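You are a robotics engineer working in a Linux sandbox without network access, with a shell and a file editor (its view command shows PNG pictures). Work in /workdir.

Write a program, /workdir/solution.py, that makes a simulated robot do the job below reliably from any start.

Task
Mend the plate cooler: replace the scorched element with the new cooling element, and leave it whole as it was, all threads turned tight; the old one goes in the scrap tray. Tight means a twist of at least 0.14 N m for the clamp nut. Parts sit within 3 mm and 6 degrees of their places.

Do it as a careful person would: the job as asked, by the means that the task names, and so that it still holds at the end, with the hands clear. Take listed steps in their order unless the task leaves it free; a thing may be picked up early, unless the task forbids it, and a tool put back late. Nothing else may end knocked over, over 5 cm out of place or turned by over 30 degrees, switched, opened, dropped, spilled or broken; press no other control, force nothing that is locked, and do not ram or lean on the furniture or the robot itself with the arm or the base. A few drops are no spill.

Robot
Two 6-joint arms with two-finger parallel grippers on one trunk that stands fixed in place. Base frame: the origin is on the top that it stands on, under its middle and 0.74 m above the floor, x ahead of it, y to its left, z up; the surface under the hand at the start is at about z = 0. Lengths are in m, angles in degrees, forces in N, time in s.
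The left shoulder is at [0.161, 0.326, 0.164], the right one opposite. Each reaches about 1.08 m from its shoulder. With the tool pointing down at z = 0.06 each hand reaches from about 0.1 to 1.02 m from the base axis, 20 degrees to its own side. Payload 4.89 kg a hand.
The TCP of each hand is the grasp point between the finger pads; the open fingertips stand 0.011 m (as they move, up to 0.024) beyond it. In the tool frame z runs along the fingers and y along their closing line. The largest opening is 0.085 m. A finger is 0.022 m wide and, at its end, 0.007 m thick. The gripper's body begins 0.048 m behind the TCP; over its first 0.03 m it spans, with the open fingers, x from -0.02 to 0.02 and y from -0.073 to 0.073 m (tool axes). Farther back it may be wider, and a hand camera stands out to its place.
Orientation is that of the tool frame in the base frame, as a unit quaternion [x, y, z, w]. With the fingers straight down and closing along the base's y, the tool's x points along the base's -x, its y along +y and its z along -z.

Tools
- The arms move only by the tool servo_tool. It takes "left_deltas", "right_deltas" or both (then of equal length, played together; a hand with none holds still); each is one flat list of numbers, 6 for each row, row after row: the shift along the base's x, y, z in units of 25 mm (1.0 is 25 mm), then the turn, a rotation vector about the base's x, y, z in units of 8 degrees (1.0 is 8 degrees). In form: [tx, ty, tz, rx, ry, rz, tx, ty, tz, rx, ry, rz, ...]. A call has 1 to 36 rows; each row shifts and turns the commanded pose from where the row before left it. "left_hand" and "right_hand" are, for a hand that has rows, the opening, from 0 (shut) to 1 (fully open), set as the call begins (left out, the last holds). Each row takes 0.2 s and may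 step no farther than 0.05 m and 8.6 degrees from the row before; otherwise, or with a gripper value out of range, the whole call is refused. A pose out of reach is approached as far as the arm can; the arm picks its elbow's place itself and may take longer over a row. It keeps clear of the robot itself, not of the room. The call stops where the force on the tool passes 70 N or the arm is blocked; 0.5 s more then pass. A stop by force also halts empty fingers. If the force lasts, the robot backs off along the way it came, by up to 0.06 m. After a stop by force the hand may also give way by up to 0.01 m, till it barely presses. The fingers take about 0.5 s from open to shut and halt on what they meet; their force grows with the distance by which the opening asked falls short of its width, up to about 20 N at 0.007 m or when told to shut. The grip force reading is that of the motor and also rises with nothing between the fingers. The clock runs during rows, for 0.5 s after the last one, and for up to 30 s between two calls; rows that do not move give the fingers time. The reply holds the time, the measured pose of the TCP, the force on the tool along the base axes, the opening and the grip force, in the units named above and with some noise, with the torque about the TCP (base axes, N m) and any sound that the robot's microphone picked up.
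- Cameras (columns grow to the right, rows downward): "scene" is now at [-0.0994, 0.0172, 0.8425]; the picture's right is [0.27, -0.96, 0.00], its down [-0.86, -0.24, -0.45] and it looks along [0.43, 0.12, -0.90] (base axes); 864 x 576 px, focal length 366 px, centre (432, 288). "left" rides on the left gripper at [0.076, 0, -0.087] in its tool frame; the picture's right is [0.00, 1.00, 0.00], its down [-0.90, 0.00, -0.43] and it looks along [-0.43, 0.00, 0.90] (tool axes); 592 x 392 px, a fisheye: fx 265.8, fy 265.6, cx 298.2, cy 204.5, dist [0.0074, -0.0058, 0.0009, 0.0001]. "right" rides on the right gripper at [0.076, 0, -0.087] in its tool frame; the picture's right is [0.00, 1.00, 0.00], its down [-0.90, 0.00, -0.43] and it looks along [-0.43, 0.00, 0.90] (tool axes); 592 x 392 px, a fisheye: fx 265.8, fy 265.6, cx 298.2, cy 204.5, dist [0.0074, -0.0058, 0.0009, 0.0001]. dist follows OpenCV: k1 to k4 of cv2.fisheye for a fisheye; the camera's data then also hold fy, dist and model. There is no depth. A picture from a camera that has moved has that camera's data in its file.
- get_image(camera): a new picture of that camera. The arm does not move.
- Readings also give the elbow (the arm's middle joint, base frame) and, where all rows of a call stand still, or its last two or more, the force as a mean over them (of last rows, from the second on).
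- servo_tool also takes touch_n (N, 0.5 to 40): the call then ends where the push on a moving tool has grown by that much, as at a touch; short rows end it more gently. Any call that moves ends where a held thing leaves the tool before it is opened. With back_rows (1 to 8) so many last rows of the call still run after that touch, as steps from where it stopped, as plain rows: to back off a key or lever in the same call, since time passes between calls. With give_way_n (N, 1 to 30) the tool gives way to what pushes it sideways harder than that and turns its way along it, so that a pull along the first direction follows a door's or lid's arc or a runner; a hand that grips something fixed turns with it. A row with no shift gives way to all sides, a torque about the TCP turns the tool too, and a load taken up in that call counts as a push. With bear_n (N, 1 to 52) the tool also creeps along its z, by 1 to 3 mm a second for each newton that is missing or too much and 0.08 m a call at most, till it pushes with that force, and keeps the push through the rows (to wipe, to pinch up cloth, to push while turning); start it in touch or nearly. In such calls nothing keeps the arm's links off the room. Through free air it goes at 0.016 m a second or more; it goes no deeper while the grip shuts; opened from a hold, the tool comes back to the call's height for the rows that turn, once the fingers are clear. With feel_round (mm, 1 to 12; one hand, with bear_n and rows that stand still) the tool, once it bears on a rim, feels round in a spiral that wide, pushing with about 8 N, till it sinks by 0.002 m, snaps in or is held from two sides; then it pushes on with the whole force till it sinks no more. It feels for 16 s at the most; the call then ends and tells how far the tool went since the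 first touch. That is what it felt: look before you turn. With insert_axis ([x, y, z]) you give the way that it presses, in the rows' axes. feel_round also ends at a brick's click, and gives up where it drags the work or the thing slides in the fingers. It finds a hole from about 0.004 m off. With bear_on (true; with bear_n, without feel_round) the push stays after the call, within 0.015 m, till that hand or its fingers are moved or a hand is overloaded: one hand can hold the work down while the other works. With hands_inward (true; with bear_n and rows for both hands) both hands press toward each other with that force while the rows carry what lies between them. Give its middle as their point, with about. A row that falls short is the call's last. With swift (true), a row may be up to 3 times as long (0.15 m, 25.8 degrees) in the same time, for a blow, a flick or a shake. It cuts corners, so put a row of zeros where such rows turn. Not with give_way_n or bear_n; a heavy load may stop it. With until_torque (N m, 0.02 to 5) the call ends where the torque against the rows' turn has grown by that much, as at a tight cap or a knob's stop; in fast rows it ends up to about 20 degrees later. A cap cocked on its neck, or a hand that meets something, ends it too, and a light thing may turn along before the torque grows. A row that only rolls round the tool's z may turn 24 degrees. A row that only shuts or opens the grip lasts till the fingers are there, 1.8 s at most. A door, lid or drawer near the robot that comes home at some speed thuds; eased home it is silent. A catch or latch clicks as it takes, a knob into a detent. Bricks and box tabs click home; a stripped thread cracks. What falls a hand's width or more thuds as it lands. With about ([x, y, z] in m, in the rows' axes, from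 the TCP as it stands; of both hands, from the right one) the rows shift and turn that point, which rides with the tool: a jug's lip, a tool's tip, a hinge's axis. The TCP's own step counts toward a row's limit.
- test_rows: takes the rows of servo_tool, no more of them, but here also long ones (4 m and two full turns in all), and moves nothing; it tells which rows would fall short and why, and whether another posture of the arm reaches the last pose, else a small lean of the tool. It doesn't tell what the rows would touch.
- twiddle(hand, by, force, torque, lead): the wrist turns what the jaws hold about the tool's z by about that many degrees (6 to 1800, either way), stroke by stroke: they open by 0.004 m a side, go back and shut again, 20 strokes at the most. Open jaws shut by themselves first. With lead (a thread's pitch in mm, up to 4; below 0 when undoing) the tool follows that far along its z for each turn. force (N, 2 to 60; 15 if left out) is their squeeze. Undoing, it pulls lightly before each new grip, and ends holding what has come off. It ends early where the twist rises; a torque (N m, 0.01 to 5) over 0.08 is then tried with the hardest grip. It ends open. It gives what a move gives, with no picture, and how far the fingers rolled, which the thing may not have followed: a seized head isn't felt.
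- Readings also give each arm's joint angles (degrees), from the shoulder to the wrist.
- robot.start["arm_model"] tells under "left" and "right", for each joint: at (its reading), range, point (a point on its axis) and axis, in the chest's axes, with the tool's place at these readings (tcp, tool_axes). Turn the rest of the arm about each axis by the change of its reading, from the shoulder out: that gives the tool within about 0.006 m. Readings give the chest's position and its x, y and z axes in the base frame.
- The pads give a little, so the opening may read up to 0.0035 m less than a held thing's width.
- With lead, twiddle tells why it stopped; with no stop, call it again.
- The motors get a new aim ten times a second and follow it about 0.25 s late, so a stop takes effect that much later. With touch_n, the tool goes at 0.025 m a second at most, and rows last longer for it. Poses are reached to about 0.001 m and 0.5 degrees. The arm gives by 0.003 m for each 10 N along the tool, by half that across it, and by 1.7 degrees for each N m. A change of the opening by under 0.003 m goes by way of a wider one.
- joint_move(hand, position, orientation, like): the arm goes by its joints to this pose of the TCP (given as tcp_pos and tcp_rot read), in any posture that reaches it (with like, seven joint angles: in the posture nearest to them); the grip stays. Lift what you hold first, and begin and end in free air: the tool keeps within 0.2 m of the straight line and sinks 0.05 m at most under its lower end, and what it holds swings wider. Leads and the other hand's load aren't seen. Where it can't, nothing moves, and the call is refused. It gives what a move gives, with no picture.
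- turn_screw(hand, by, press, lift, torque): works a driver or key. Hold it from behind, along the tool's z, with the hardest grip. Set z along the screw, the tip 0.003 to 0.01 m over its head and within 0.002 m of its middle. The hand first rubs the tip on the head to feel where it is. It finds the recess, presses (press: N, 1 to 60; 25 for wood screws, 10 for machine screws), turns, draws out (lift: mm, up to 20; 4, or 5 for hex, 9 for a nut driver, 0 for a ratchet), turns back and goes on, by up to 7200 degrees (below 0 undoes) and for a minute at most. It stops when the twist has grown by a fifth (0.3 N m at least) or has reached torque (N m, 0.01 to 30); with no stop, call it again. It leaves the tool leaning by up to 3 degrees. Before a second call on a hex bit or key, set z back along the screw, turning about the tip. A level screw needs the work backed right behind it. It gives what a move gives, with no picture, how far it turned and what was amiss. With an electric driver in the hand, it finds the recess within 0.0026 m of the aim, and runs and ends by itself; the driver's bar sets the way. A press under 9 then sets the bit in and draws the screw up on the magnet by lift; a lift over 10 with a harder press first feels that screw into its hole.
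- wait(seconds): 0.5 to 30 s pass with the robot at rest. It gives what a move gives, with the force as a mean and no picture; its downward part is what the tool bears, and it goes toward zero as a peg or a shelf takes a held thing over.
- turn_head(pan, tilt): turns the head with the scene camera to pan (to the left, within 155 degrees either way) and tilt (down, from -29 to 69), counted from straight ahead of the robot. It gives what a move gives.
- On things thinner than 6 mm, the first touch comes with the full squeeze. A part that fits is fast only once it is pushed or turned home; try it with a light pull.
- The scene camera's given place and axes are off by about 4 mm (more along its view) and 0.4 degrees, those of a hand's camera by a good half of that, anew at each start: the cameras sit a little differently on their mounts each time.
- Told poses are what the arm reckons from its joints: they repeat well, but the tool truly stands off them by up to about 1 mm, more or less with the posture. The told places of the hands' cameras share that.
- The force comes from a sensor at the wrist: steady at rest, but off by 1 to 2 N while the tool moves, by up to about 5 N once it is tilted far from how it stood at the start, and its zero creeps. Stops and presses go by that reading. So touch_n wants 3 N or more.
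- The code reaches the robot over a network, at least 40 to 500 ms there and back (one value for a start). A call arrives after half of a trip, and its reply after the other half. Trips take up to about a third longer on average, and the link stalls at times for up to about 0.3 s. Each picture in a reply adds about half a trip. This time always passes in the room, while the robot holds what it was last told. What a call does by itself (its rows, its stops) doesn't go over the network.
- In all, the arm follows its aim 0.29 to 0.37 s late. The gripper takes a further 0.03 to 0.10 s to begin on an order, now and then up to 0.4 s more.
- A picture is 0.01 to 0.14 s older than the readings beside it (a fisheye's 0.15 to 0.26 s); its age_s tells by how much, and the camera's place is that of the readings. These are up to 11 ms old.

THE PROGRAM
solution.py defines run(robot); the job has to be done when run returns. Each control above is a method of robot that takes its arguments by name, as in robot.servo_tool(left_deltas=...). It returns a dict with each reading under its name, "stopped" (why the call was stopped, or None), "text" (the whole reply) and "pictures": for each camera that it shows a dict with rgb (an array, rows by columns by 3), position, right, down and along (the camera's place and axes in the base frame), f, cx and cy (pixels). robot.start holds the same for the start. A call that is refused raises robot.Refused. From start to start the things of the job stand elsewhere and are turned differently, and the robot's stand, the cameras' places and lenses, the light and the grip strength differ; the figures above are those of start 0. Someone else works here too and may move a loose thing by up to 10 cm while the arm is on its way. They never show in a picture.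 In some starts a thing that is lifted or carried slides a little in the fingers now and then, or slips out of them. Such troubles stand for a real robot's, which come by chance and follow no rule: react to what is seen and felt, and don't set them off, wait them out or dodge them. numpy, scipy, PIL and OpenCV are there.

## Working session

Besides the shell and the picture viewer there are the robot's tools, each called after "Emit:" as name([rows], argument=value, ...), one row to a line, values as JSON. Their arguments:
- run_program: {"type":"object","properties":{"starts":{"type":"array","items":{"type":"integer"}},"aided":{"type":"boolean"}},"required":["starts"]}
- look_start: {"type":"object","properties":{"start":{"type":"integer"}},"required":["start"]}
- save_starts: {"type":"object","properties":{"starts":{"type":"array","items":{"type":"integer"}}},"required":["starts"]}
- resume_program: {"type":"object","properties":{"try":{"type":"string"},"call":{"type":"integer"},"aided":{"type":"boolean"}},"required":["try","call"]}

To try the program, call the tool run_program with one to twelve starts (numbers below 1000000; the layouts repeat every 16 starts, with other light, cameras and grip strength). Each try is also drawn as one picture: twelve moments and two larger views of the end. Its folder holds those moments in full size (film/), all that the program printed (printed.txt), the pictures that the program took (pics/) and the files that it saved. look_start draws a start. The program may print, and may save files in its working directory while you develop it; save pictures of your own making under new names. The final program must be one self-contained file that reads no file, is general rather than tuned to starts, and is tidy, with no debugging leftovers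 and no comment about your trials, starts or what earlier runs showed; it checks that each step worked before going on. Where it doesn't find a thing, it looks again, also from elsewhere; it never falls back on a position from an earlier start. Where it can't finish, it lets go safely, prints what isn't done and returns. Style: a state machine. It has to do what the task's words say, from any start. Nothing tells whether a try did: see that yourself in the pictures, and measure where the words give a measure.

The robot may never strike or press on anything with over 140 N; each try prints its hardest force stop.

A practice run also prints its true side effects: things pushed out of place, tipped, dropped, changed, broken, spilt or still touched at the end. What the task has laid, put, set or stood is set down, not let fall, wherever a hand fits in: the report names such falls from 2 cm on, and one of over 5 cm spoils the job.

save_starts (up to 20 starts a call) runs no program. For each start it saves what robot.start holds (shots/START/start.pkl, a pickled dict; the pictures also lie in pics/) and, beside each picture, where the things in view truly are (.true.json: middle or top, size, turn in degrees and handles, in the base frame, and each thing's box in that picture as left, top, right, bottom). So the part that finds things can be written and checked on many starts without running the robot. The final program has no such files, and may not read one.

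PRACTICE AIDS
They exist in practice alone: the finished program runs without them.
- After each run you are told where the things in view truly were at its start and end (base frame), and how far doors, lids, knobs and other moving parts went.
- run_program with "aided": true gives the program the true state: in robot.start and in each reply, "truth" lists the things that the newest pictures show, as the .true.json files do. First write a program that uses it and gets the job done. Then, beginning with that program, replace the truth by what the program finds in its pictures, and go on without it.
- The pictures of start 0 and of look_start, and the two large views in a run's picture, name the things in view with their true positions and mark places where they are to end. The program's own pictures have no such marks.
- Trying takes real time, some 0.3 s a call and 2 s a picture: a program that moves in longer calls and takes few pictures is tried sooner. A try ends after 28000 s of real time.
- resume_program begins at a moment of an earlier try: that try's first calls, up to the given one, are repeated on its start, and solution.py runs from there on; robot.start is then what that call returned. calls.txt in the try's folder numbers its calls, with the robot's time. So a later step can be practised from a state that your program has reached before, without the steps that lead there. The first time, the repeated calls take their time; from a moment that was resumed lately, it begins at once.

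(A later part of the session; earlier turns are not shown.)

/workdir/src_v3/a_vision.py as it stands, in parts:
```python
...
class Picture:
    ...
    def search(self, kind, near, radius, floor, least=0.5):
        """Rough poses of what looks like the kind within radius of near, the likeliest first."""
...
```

View /workdir/runs/021_start211/film.png

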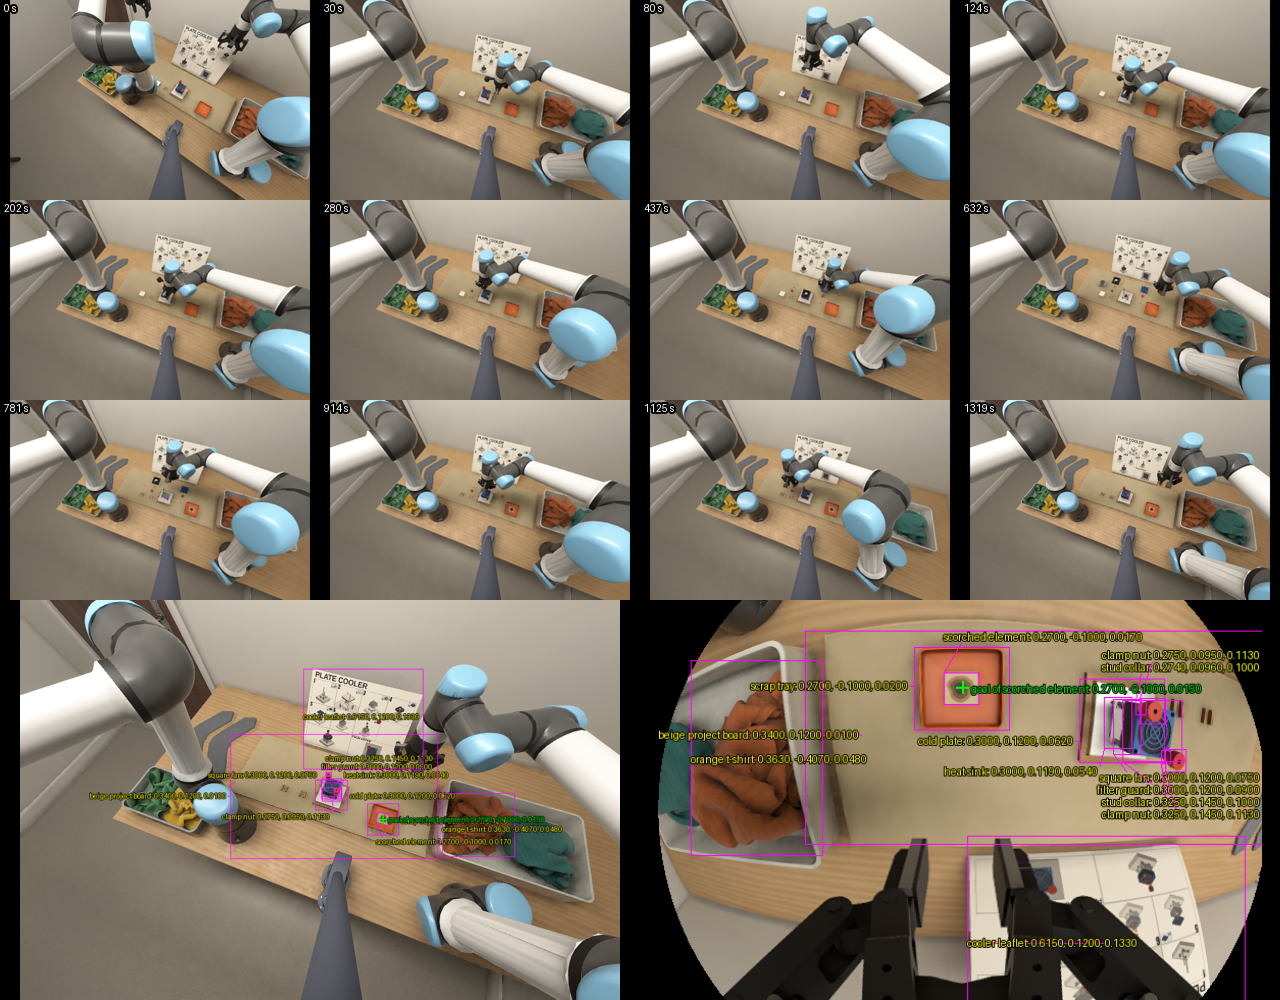

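```bash
cd /workdir && grep -c "did not meet the collar" runs/01[6-9]*/printed.txt runs/02*/printed.txt | grep -v ":0"; ls runs/021_start200/pics | tail -45 | tr '\n' ' '; cat src/z_debug.py | head -140
```

```text
runs/016_start42/printed.txt:1
runs/021_start200/printed.txt:1
runs/021_start202/printed.txt:1
runs/021_start205/printed.txt:1
runs/021_start208/printed.txt:1
runs/021_start210/printed.txt:1
481_right.png 484_right.json 484_right.png 487_right.json 487_right.png 490_right.json 490_right.png 493_right.json 493_right.png 497_right.json 497_right.png 504_right.json 504_right.png 510_right.json 510_right.png 517_right.json 517_right.png 521_right.json 521_right.png 528_right.json 528_right.png 533_right.json 533_right.png 540_right.json 540_right.png 544_right.json 544_right.png 551_right.json 551_right.png 556_right.json 556_right.png 597_right.json 597_right.png 601_right.json 601_right.png 608_right.json 608_right.png 613_right.json 613_right.png 646_right.json 646_right.png 660_right.json 660_right.png 663_right.json 663_right.png 

# ================= development wrapper =================
import time as _time, pickle as _pickle, traceback as _tb, os as _os, io as _io
np.set_printoptions(suppress=True, precision=1, linewidth=220)
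_K = np.array([1000, 1000, 1000, 1, 1, 1])
_DROPS = []


class _Spy:
    def __init__(s, robot):
        s._r = robot; s.start = robot.start; s.Refused = robot.Refused; s.n = 0; s.pic = 0; s.truth = {}; s.t0 = _time.time(); s.clock = 0
        s.f = open('trace.txt', 'w')
    def log(s, *a):
        print(*a, file=s.f, flush=True)
    def __getattr__(s, name):
        def call(**kw):
            rep = getattr(s._r, name)(**kw); s.n += 1
            if name == 'get_image':
                s.pic += 1
                T = [f"{t['name']}:{np.round(np.array(t['centre']) * 1000).astype(int).tolist()},{t.get('yaw')},{t.get('tilt')}".replace(' ', '') for t in rep.get('truth', []) if 'centre' in t and any(k in t['name'] for k in ('nut', 'collar', 'guard', 'fan', 'sink', 'element', 'plate', 'tray'))]
                new = [t for t in T if t not in s.truth]; s.truth = {t: 1 for t in T} | {t: 1 for t in s.truth if not any(t.split(':')[0] == u.split(':')[0] for u in T)}
                s.log(f'  #{s.n} pic', ' '.join(new)); return rep
            s.clock = rep['clock']
            o = {k: round(float(v), 2) for k, v in kw.items() if 'deltas' not in k and k != 'hand'}
            d = np.array(kw.get('right_deltas', [0] * 6)).reshape(-1, 6)
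            extra = [l for l in rep['text'].split('\n') if l and not l.startswith(('left', 'right', 'chest', 'head', 'clock', 'stopped'))]
            p = pose_of(rep['right_tcp_pos'], Rotation.from_quat(rep['right_tcp_rot']) * FINGERS_DOWN) * _K
            s.log(f"  #{s.n} t={rep['clock']:.0f} {name[:5]} {len(d)}r d={(d.sum(0) * ROW_UNITS * _K)[[0,1,2,5]]} {o or ''} p={p[:3]} {p[3:].round().astype(int)} F={rep['right_wrist_force']} Tz={rep['right_wrist_torque'][2]} w={rep['right_opening'] * 1000:.1f} g={rep['right_gripper_force']} {(rep['stopped'] or '')[:150]} {extra or ''}".replace('right_hand', 'h'))
            return rep
        return call


_KINDS = {k.name: k for k in (NUT, COLLAR, GUARD, FAN, SINK, NEW_ELEMENT, OLD_ELEMENT)}


def _freeze(job):
    d = {k: v for k, v in vars(job).items() if k not in ('robot', 'arm', 'grip', 'parts', 'plan', 'nuts', 'old', 'new', 'board')}
    d['P'] = [{k: v for k, v in vars(p).items() if k != 'kind'} for p in job.parts]
    d['plan'] = [(job.parts.index(p), g) for p, g in job.plan]
    a = job.arm
    d['A'] = dict(aim=a.aim, target=a.target, tare=a.tare, load=a.load and a.load.name, start={k: job.robot.start[k] for k in ('arm_model', 'chest position')})
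    if job.board is not None:
        import zlib
        d['B'] = (job.board.floor, job.board.places[0, 0].copy(), job.board.ground.shape, zlib.compress(job.board.ground.tobytes()))
    if job.grip: d['G'] = {k: v for k, v in vars(job.grip).items() if k != 'picture'}
    return _pickle.loads(_pickle.dumps(d))


def _thaw(job, d):
    A = d.pop('A'); a = job.arm
    a.aim, a.target, a.tare, a.load = A['aim'], A['target'], A['tare'], _KINDS.get(A['load'])
    for p, v in zip(job.parts, d.pop('P')): vars(p).update(v)
    job.plan = [(job.parts[i], g) for i, g in d.pop('plan')]
    if 'B' in d:
        import zlib
        b = job.board = Board.__new__(Board); b.floor, o, shape, z = d.pop('B')
        b.ground = np.frombuffer(zlib.decompress(z)).reshape(shape).copy()
        b.places = o + Board.CELL * np.stack(np.meshgrid(np.arange(shape[0]), np.arange(shape[1]), indexing='ij'), -1)
    G = d.pop('G', None)
    vars(job).update(d)
    if G:
        job.grip = Grasp(**G); job.grip.picture = job.snapshot() if a.load else None


def _harness(spy, holder):
    """Practice only: open the fingers in mid-carry, as _DROPS says: (plan steps left, phase, share of the way)."""
    rng = np.random.default_rng(int(spy.start['pictures']['right']['rgb'].sum()) if spy.start.get('pictures') else 1)
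    todo = _DROPS(rng) if callable(_DROPS) else list(_DROPS)
    spy.log('DROPS', todo)
    plain = Arm.play
    def play(arm, path, width=None, **options):
        job = holder[0]
        if arm.load and job.plan and len(path) > 2:
            shift = path[-1] - arm.aim
            phase = 'carry' if np.hypot(*shift[:2]) > 0.05 else 'up' if shift[2] > 0.02 else 'down' if shift[2] < -0.01 else None
            for entry in todo:
                if entry[0] == len(job.plan) and entry[1] == phase:
                    todo.remove(entry); cut = min(int(entry[2] * len(path)), len(path) - 2); kind = arm.load
                    if cut: plain(arm, path[:cut])
                    arm.load = None; spy.log('DROP', kind.name, entry); G['print'](f'drop {kind.name} {phase}')
                    plain(arm, path[cut:cut + 2], width=2 * kind.half + 0.006)
                    arm.level(max(arm.aim[2], job.floor + TRAVEL)); arm.load = kind
                    return plain(arm, [arm.aim] * 3, width=0.0)
        return plain(arm, path, width, **options)
    G = globals(); Arm.play = play


def run(robot):
    spy = _Spy(robot); G = globals(); plain = print; states = {}; holder = []; depth = [0]
    def both(*a):
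        spy.log('PRINT', *a)
        if not str(a[0]).endswith((': aside', ': fitted', ': tray')): plain(f'[{spy.n}]', str(a[0]).replace('Trying again: the ', '~')[:90], *a[1:])
    G['print'] = lambda *a, **k: plain(*a, **k) if k else both(*a)
    def wrap(owner, name, show, quiet=False):
        f = owner[name] if isinstance(owner, dict) else getattr(owner, name)
        def g(*a, **k):
            depth[0] += quiet
            try: r = f(*a, **k)
            finally: depth[0] -= quiet
            if not depth[0]: spy.log('   ', name, show(a, r))
            return r
        owner.__setitem__(name, g) if isinstance(owner, dict) else setattr(owner, name, g)
    P = lambda p: None if p is None else np.round(np.asarray(p) * _K[:len(p)], 1).tolist()
    wrap(G, 'fit', lambda a, r: f'{a[1].name} {np.round(r.pose * _K, 2).tolist()} {r.support:.2f}')
    wrap(G, 'slide', lambda a, r: f'{a[2].name} {r:.2f}')
    wrap(G, 'fit_mount', lambda a, r: f'{np.round(r[0] * _K, 2).tolist()} {np.round(r[1] * _K, 2).tolist()} {r[2]:.2f}', True)
    wrap(G, 'locate', lambda a, r: f'{a[1].name} line {P(a[2][0])}..{P(a[2][-1])} r={a[3]} -> {P(r and r.pose)}' + ('' if r is None else f' mid {P(a[1].middle(r.pose))} tilt {tilt(r.pose):.0f} sup {r.support:.2f}'), True)
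    wrap(G, 'sightings', lambda a, r: f'{a[1].name} {[P(p) for p in r]}', True)
    wrap(Picture, 'search', lambda a, r: f'{a[1].name} {[P(p[:4]) for p in r]}')
    wrap(Picture, 'share', lambda a, r: f'{a[1]} {r:.2f}')
    wrap(Picture, 'cover', lambda a, r: f'{a[1].name} {r:.2f}')
    wrap(Job, 'probe', lambda a, r: f'{None if r is None else round((r - a[1][2]) * 1000, 1)}')
    wrap(Job, 'best_grasp', lambda a, r: f'{P(r[0].hand)} pitch {r[0].pitch}->{r[0].rest} snug {r[0].snug} cost {r[1]:.1f}')
    for name in STATES:
        def deco(f, name=name):
            def g(self):
                spy.log(f'STATE {name} {self.part.kind.name if self.plan else ""} left={len(self.plan)} call={spy.n} real={_time.time() - spy.t0:.0f}')
                _pickle.dump((self.mount, self.board_colour), open('cal.pkl', 'wb'))
                states[spy.n] = _freeze(self)
                open('states.pkl', 'wb').write(_pickle.dumps(states))
                return f(self)
            return g
        setattr(Job, name, deco(getattr(Job, name)))
    try:
        if '_RESUME' in G:
            d = _pickle.loads(_RESUME); spy.start = {**d['A']['start'], **robot.start}; spy.n = _RESUME_CALL
            job = Job(spy); _thaw(job, d); job.make_room = getattr(job, _RESUME_STATE)
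        else:
            job = Job(spy)
        holder.append(job)
        if _DROPS: _harness(spy, holder)
        job.run()
    except Exception:
        plain(_tb.format_exc()[-700:]); spy.log(_tb.format_exc())
    plain(f'end t={spy.clock:.0f} calls={spy.n} real={_time.time() - spy.t0:.0f}')


STATES = ['make_room', 'find_cooler', 'calibrate', 'survey', 'search', 'unscrew', 'lift_off', 'lay_aside', 'scrap', 'pick_up', 'fit_on', 'start_nut', 'run_down', 'inspect', 'give_up', 'withdraw']
```

```bash
cd /workdir && python - <<'P'
import glob,json,re,numpy as np,cv2
fs=sorted(glob.glob('runs/021_start200/pics/*_right.png'))
sel=[f for f in fs if 440<=int(re.search(r'(\d+)_right',f).group(1))<=505]
ims=[]
for f in sel:
    j=json.load(open(f[:-4]+'.json'))
    print(f[-13:],np.round(np.array(j['position'])*1000))
    im=cv2.imread(f)[0:260,130:470].copy()
    cv2.putText(im,f[-13:-10],(2,14),0,.5,(0,255,255),1); ims.append(im)
while len(ims)%4: ims.append(ims[0]*0)
cv2.imwrite('v/m.png',np.vstack([np.hstack(ims[i:i+4]) for i in range(0,len(ims),4)]))
P
grep -B12 -A8 "did not meet the collar" runs/016_start42/trace.txt | cut -c1-220
```

```text
442_right.png [286. 294. 198.]
452_right.png [332. 294. 318.]
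455_right.png [358. 158. 270.]
459_right.png [293. 227. 270.]
462_right.png [358. 297. 270.]
465_right.png [388. 228. 270.]
481_right.png [347. 295. 319.]
484_right.png [368. 225. 271.]
487_right.png [304. 296. 270.]
490_right.png [353. 333. 270.]
493_right.png [398. 296. 270.]
497_right.png [302. 295. 198.]
504_right.png [302. 294. 123.]
  #396 t=617 servo 3r d=[  0.4  -0.  -46.7  -0. ]  p=[362.5 295.7 111.1] [0 0 0] F=[0.0, 0.2, 0.3] Tz=0.03 w=26.0 g=0.1  
  #397 t=618 servo 1r d=[0. 0. 0. 0.]  p=[362.6 295.7 111.4] [0 0 0] F=[-0.3, 0.2, 0.0] Tz=0.03 w=26.0 g=0.1  
  #398 pic 
    fit collar [362.91, 295.44, 11.4, -0.01, 0.0, -0.0] 1.00
    fit collar [362.91, 295.44, 11.4, -0.01, 0.0, -0.0] 1.00
    cover collar 0.70
  #399 t=620 servo 4r d=[-0.3 -0.2 47.1 -0.1]  p=[362.2 295.7 158.4] [0 0 0] F=[-0.1, 0.1, -0.4] Tz=0.01 w=26.0 g=0.0  
  #400 t=620 servo 1r d=[ 0.8 -0.1  0.  -0. ] {'h': 0.31} p=[363.  295.8 158.3] [0 0 0] F=[-0.2, -0.1, -0.1] Tz=0.02 w=26.0 g=0.0  
  #401 t=622 servo 6r d=[  -0.    -0.1 -106.5   -0. ]  p=[362.8 295.9  52.1] [0 0 0] F=[0.0, -0.3, 0.1] Tz=0.04 w=26.0 g=0.1  
  #402 t=624 servo 4r d=[  0.   -0.2 -15.1  -0. ] {'touch_n': 6.0} p=[363.  295.9  37.4] [0 0 0] F=[-0.4, 0.2, 0.0] Tz=0.03 w=26.0 g=0.0  
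  #403 t=625 servo 1r d=[0. 0. 0. 0.] {'h': 0.0} p=[363.  295.8  37.4] [0 0 0] F=[0.0, -0.1, 0.0] Tz=0.04 w=0.0 g=17.9  
  #404 t=626 servo 1r d=[0. 0. 0. 0.] {'h': 0.31} p=[363.  295.8  37.4] [0 0 0] F=[-0.2, 0.2, -0.1] Tz=0.04 w=26.0 g=0.0  
PRINT Trying again: the fingers did not meet the collar.
STATE search collar left=4 call=404 real=686
  #405 t=629 servo 10r d=[ -0.1  -0.3 146.1   0.4]  p=[362.8 295.5 183.5] [0 0 0] F=[-0.2, -0.3, -0.1] Tz=0.02 w=26.0 g=0.1  
  #406 t=630 servo 3r d=[46. -0. 48.  0.] {'h': 0.0} p=[408.1 295.3 230.8] [0 0 0] F=[-0.2, -0.2, -0.1] Tz=0.02 w=0.0 g=17.5  
  #407 t=631 servo 1r d=[0. 0. 0. 0.]  p=[408.3 295.3 230.9] [0 0 0] F=[-0.2, -0.2, -0.1] Tz=0.02 w=0.0 g=18.1  
  #408 pic studcollar:[446,330,17],-48.0,0
    sightings collar [[446.4, 329.4, 16.9]]
  #409 t=633 servo 4r d=[101.1 -36.7 -47.7   0. ] {'h': 0.0} p=[509.7 258.8 184. ] [0 0 0] F=[-0.6, 0.1, -0.1] Tz=0.03 w=0.0 g=17.8  
  #410 t=634 servo 1r d=[0. 0. 0. 0.]  p=[509.7 258.8 183.8] [0 0 0] F=[-0.4, 0.2, 0.0] Tz=0.01 w=0.0 g=17.5  
```

View /workdir/v/m.png

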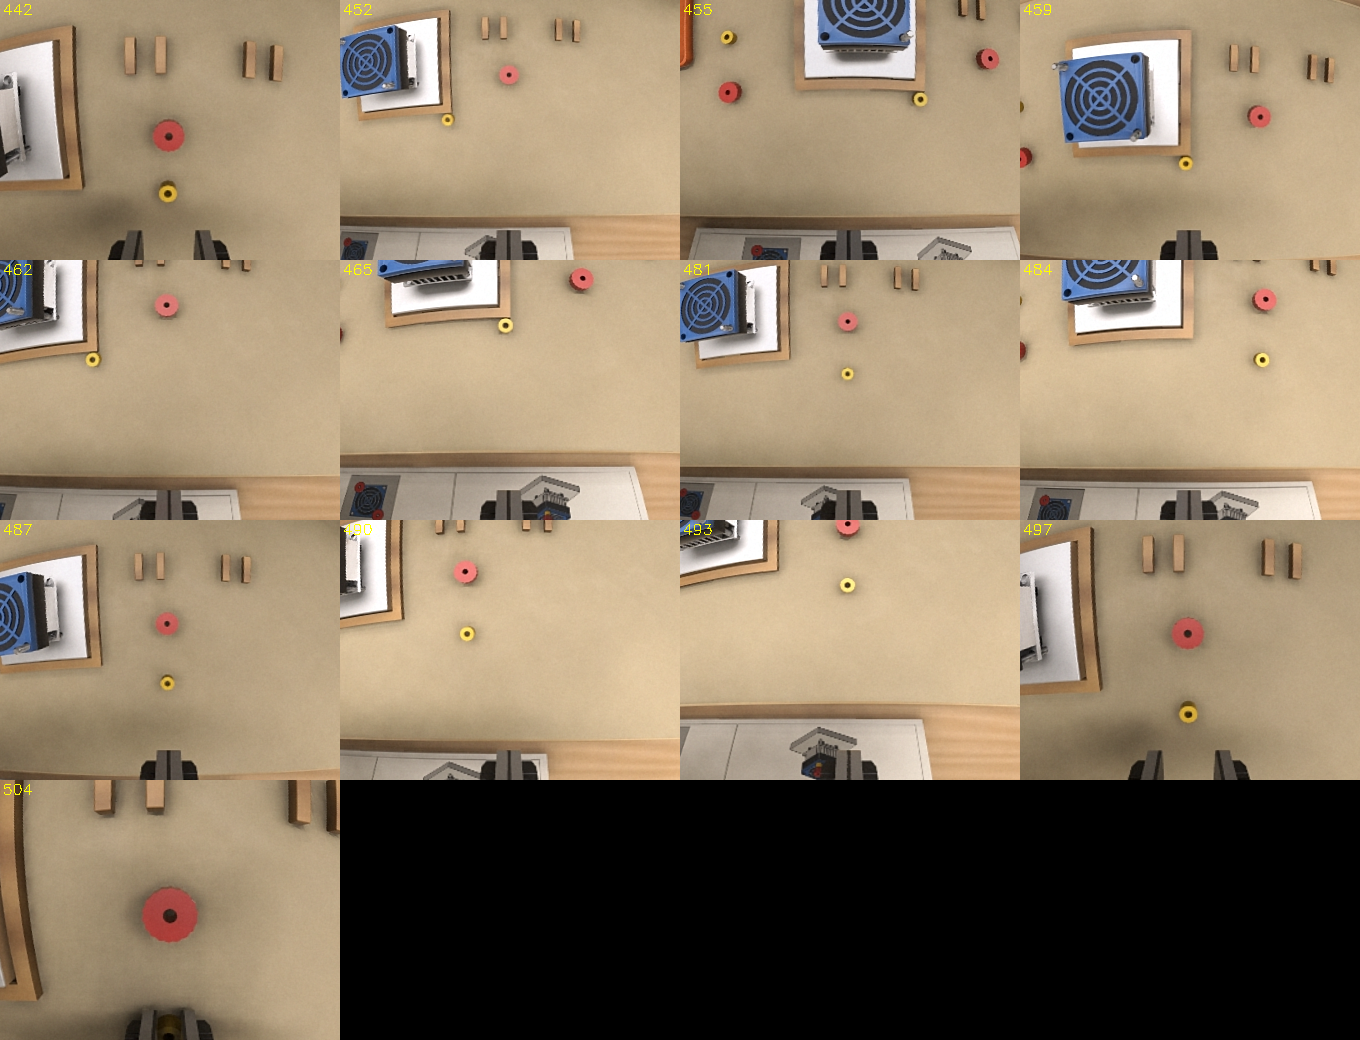

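```bash
cd /workdir && python - <<'P'
import glob,json,re,numpy as np,cv2
rows=[]
for s in (202,205,208,210,207,203):
    fs=sorted(glob.glob(f'runs/021_start{s}/pics/*_right.png'))
    P=[np.array(json.load(open(f[:-4]+'.json'))['position']) for f in fs]
    n=[int(re.search(r'(\d+)_right',f).group(1)) for f in fs]
    ks=[k for k in range(len(fs)) if n[k]>150 and 0.31<P[k][2]<0.33]
    print(s,[n[k] for k in ks])
    k=ks[0]
    ims=[]
    for q in (k-1,k,k+1,k+4):
        im=cv2.imread(fs[q])[0:230,130:470].copy()
        cv2.putText(im,f'{s} {n[q]}',(2,14),0,.5,(0,255,255),1); ims.append(im)
    rows.append(np.hstack(ims))
cv2.imwrite('v/m.png',np.vstack(rows))
P
```

```text
202 [459]
205 [484]
208 [483]
210 [457]
207 [381]
203 [399]
```

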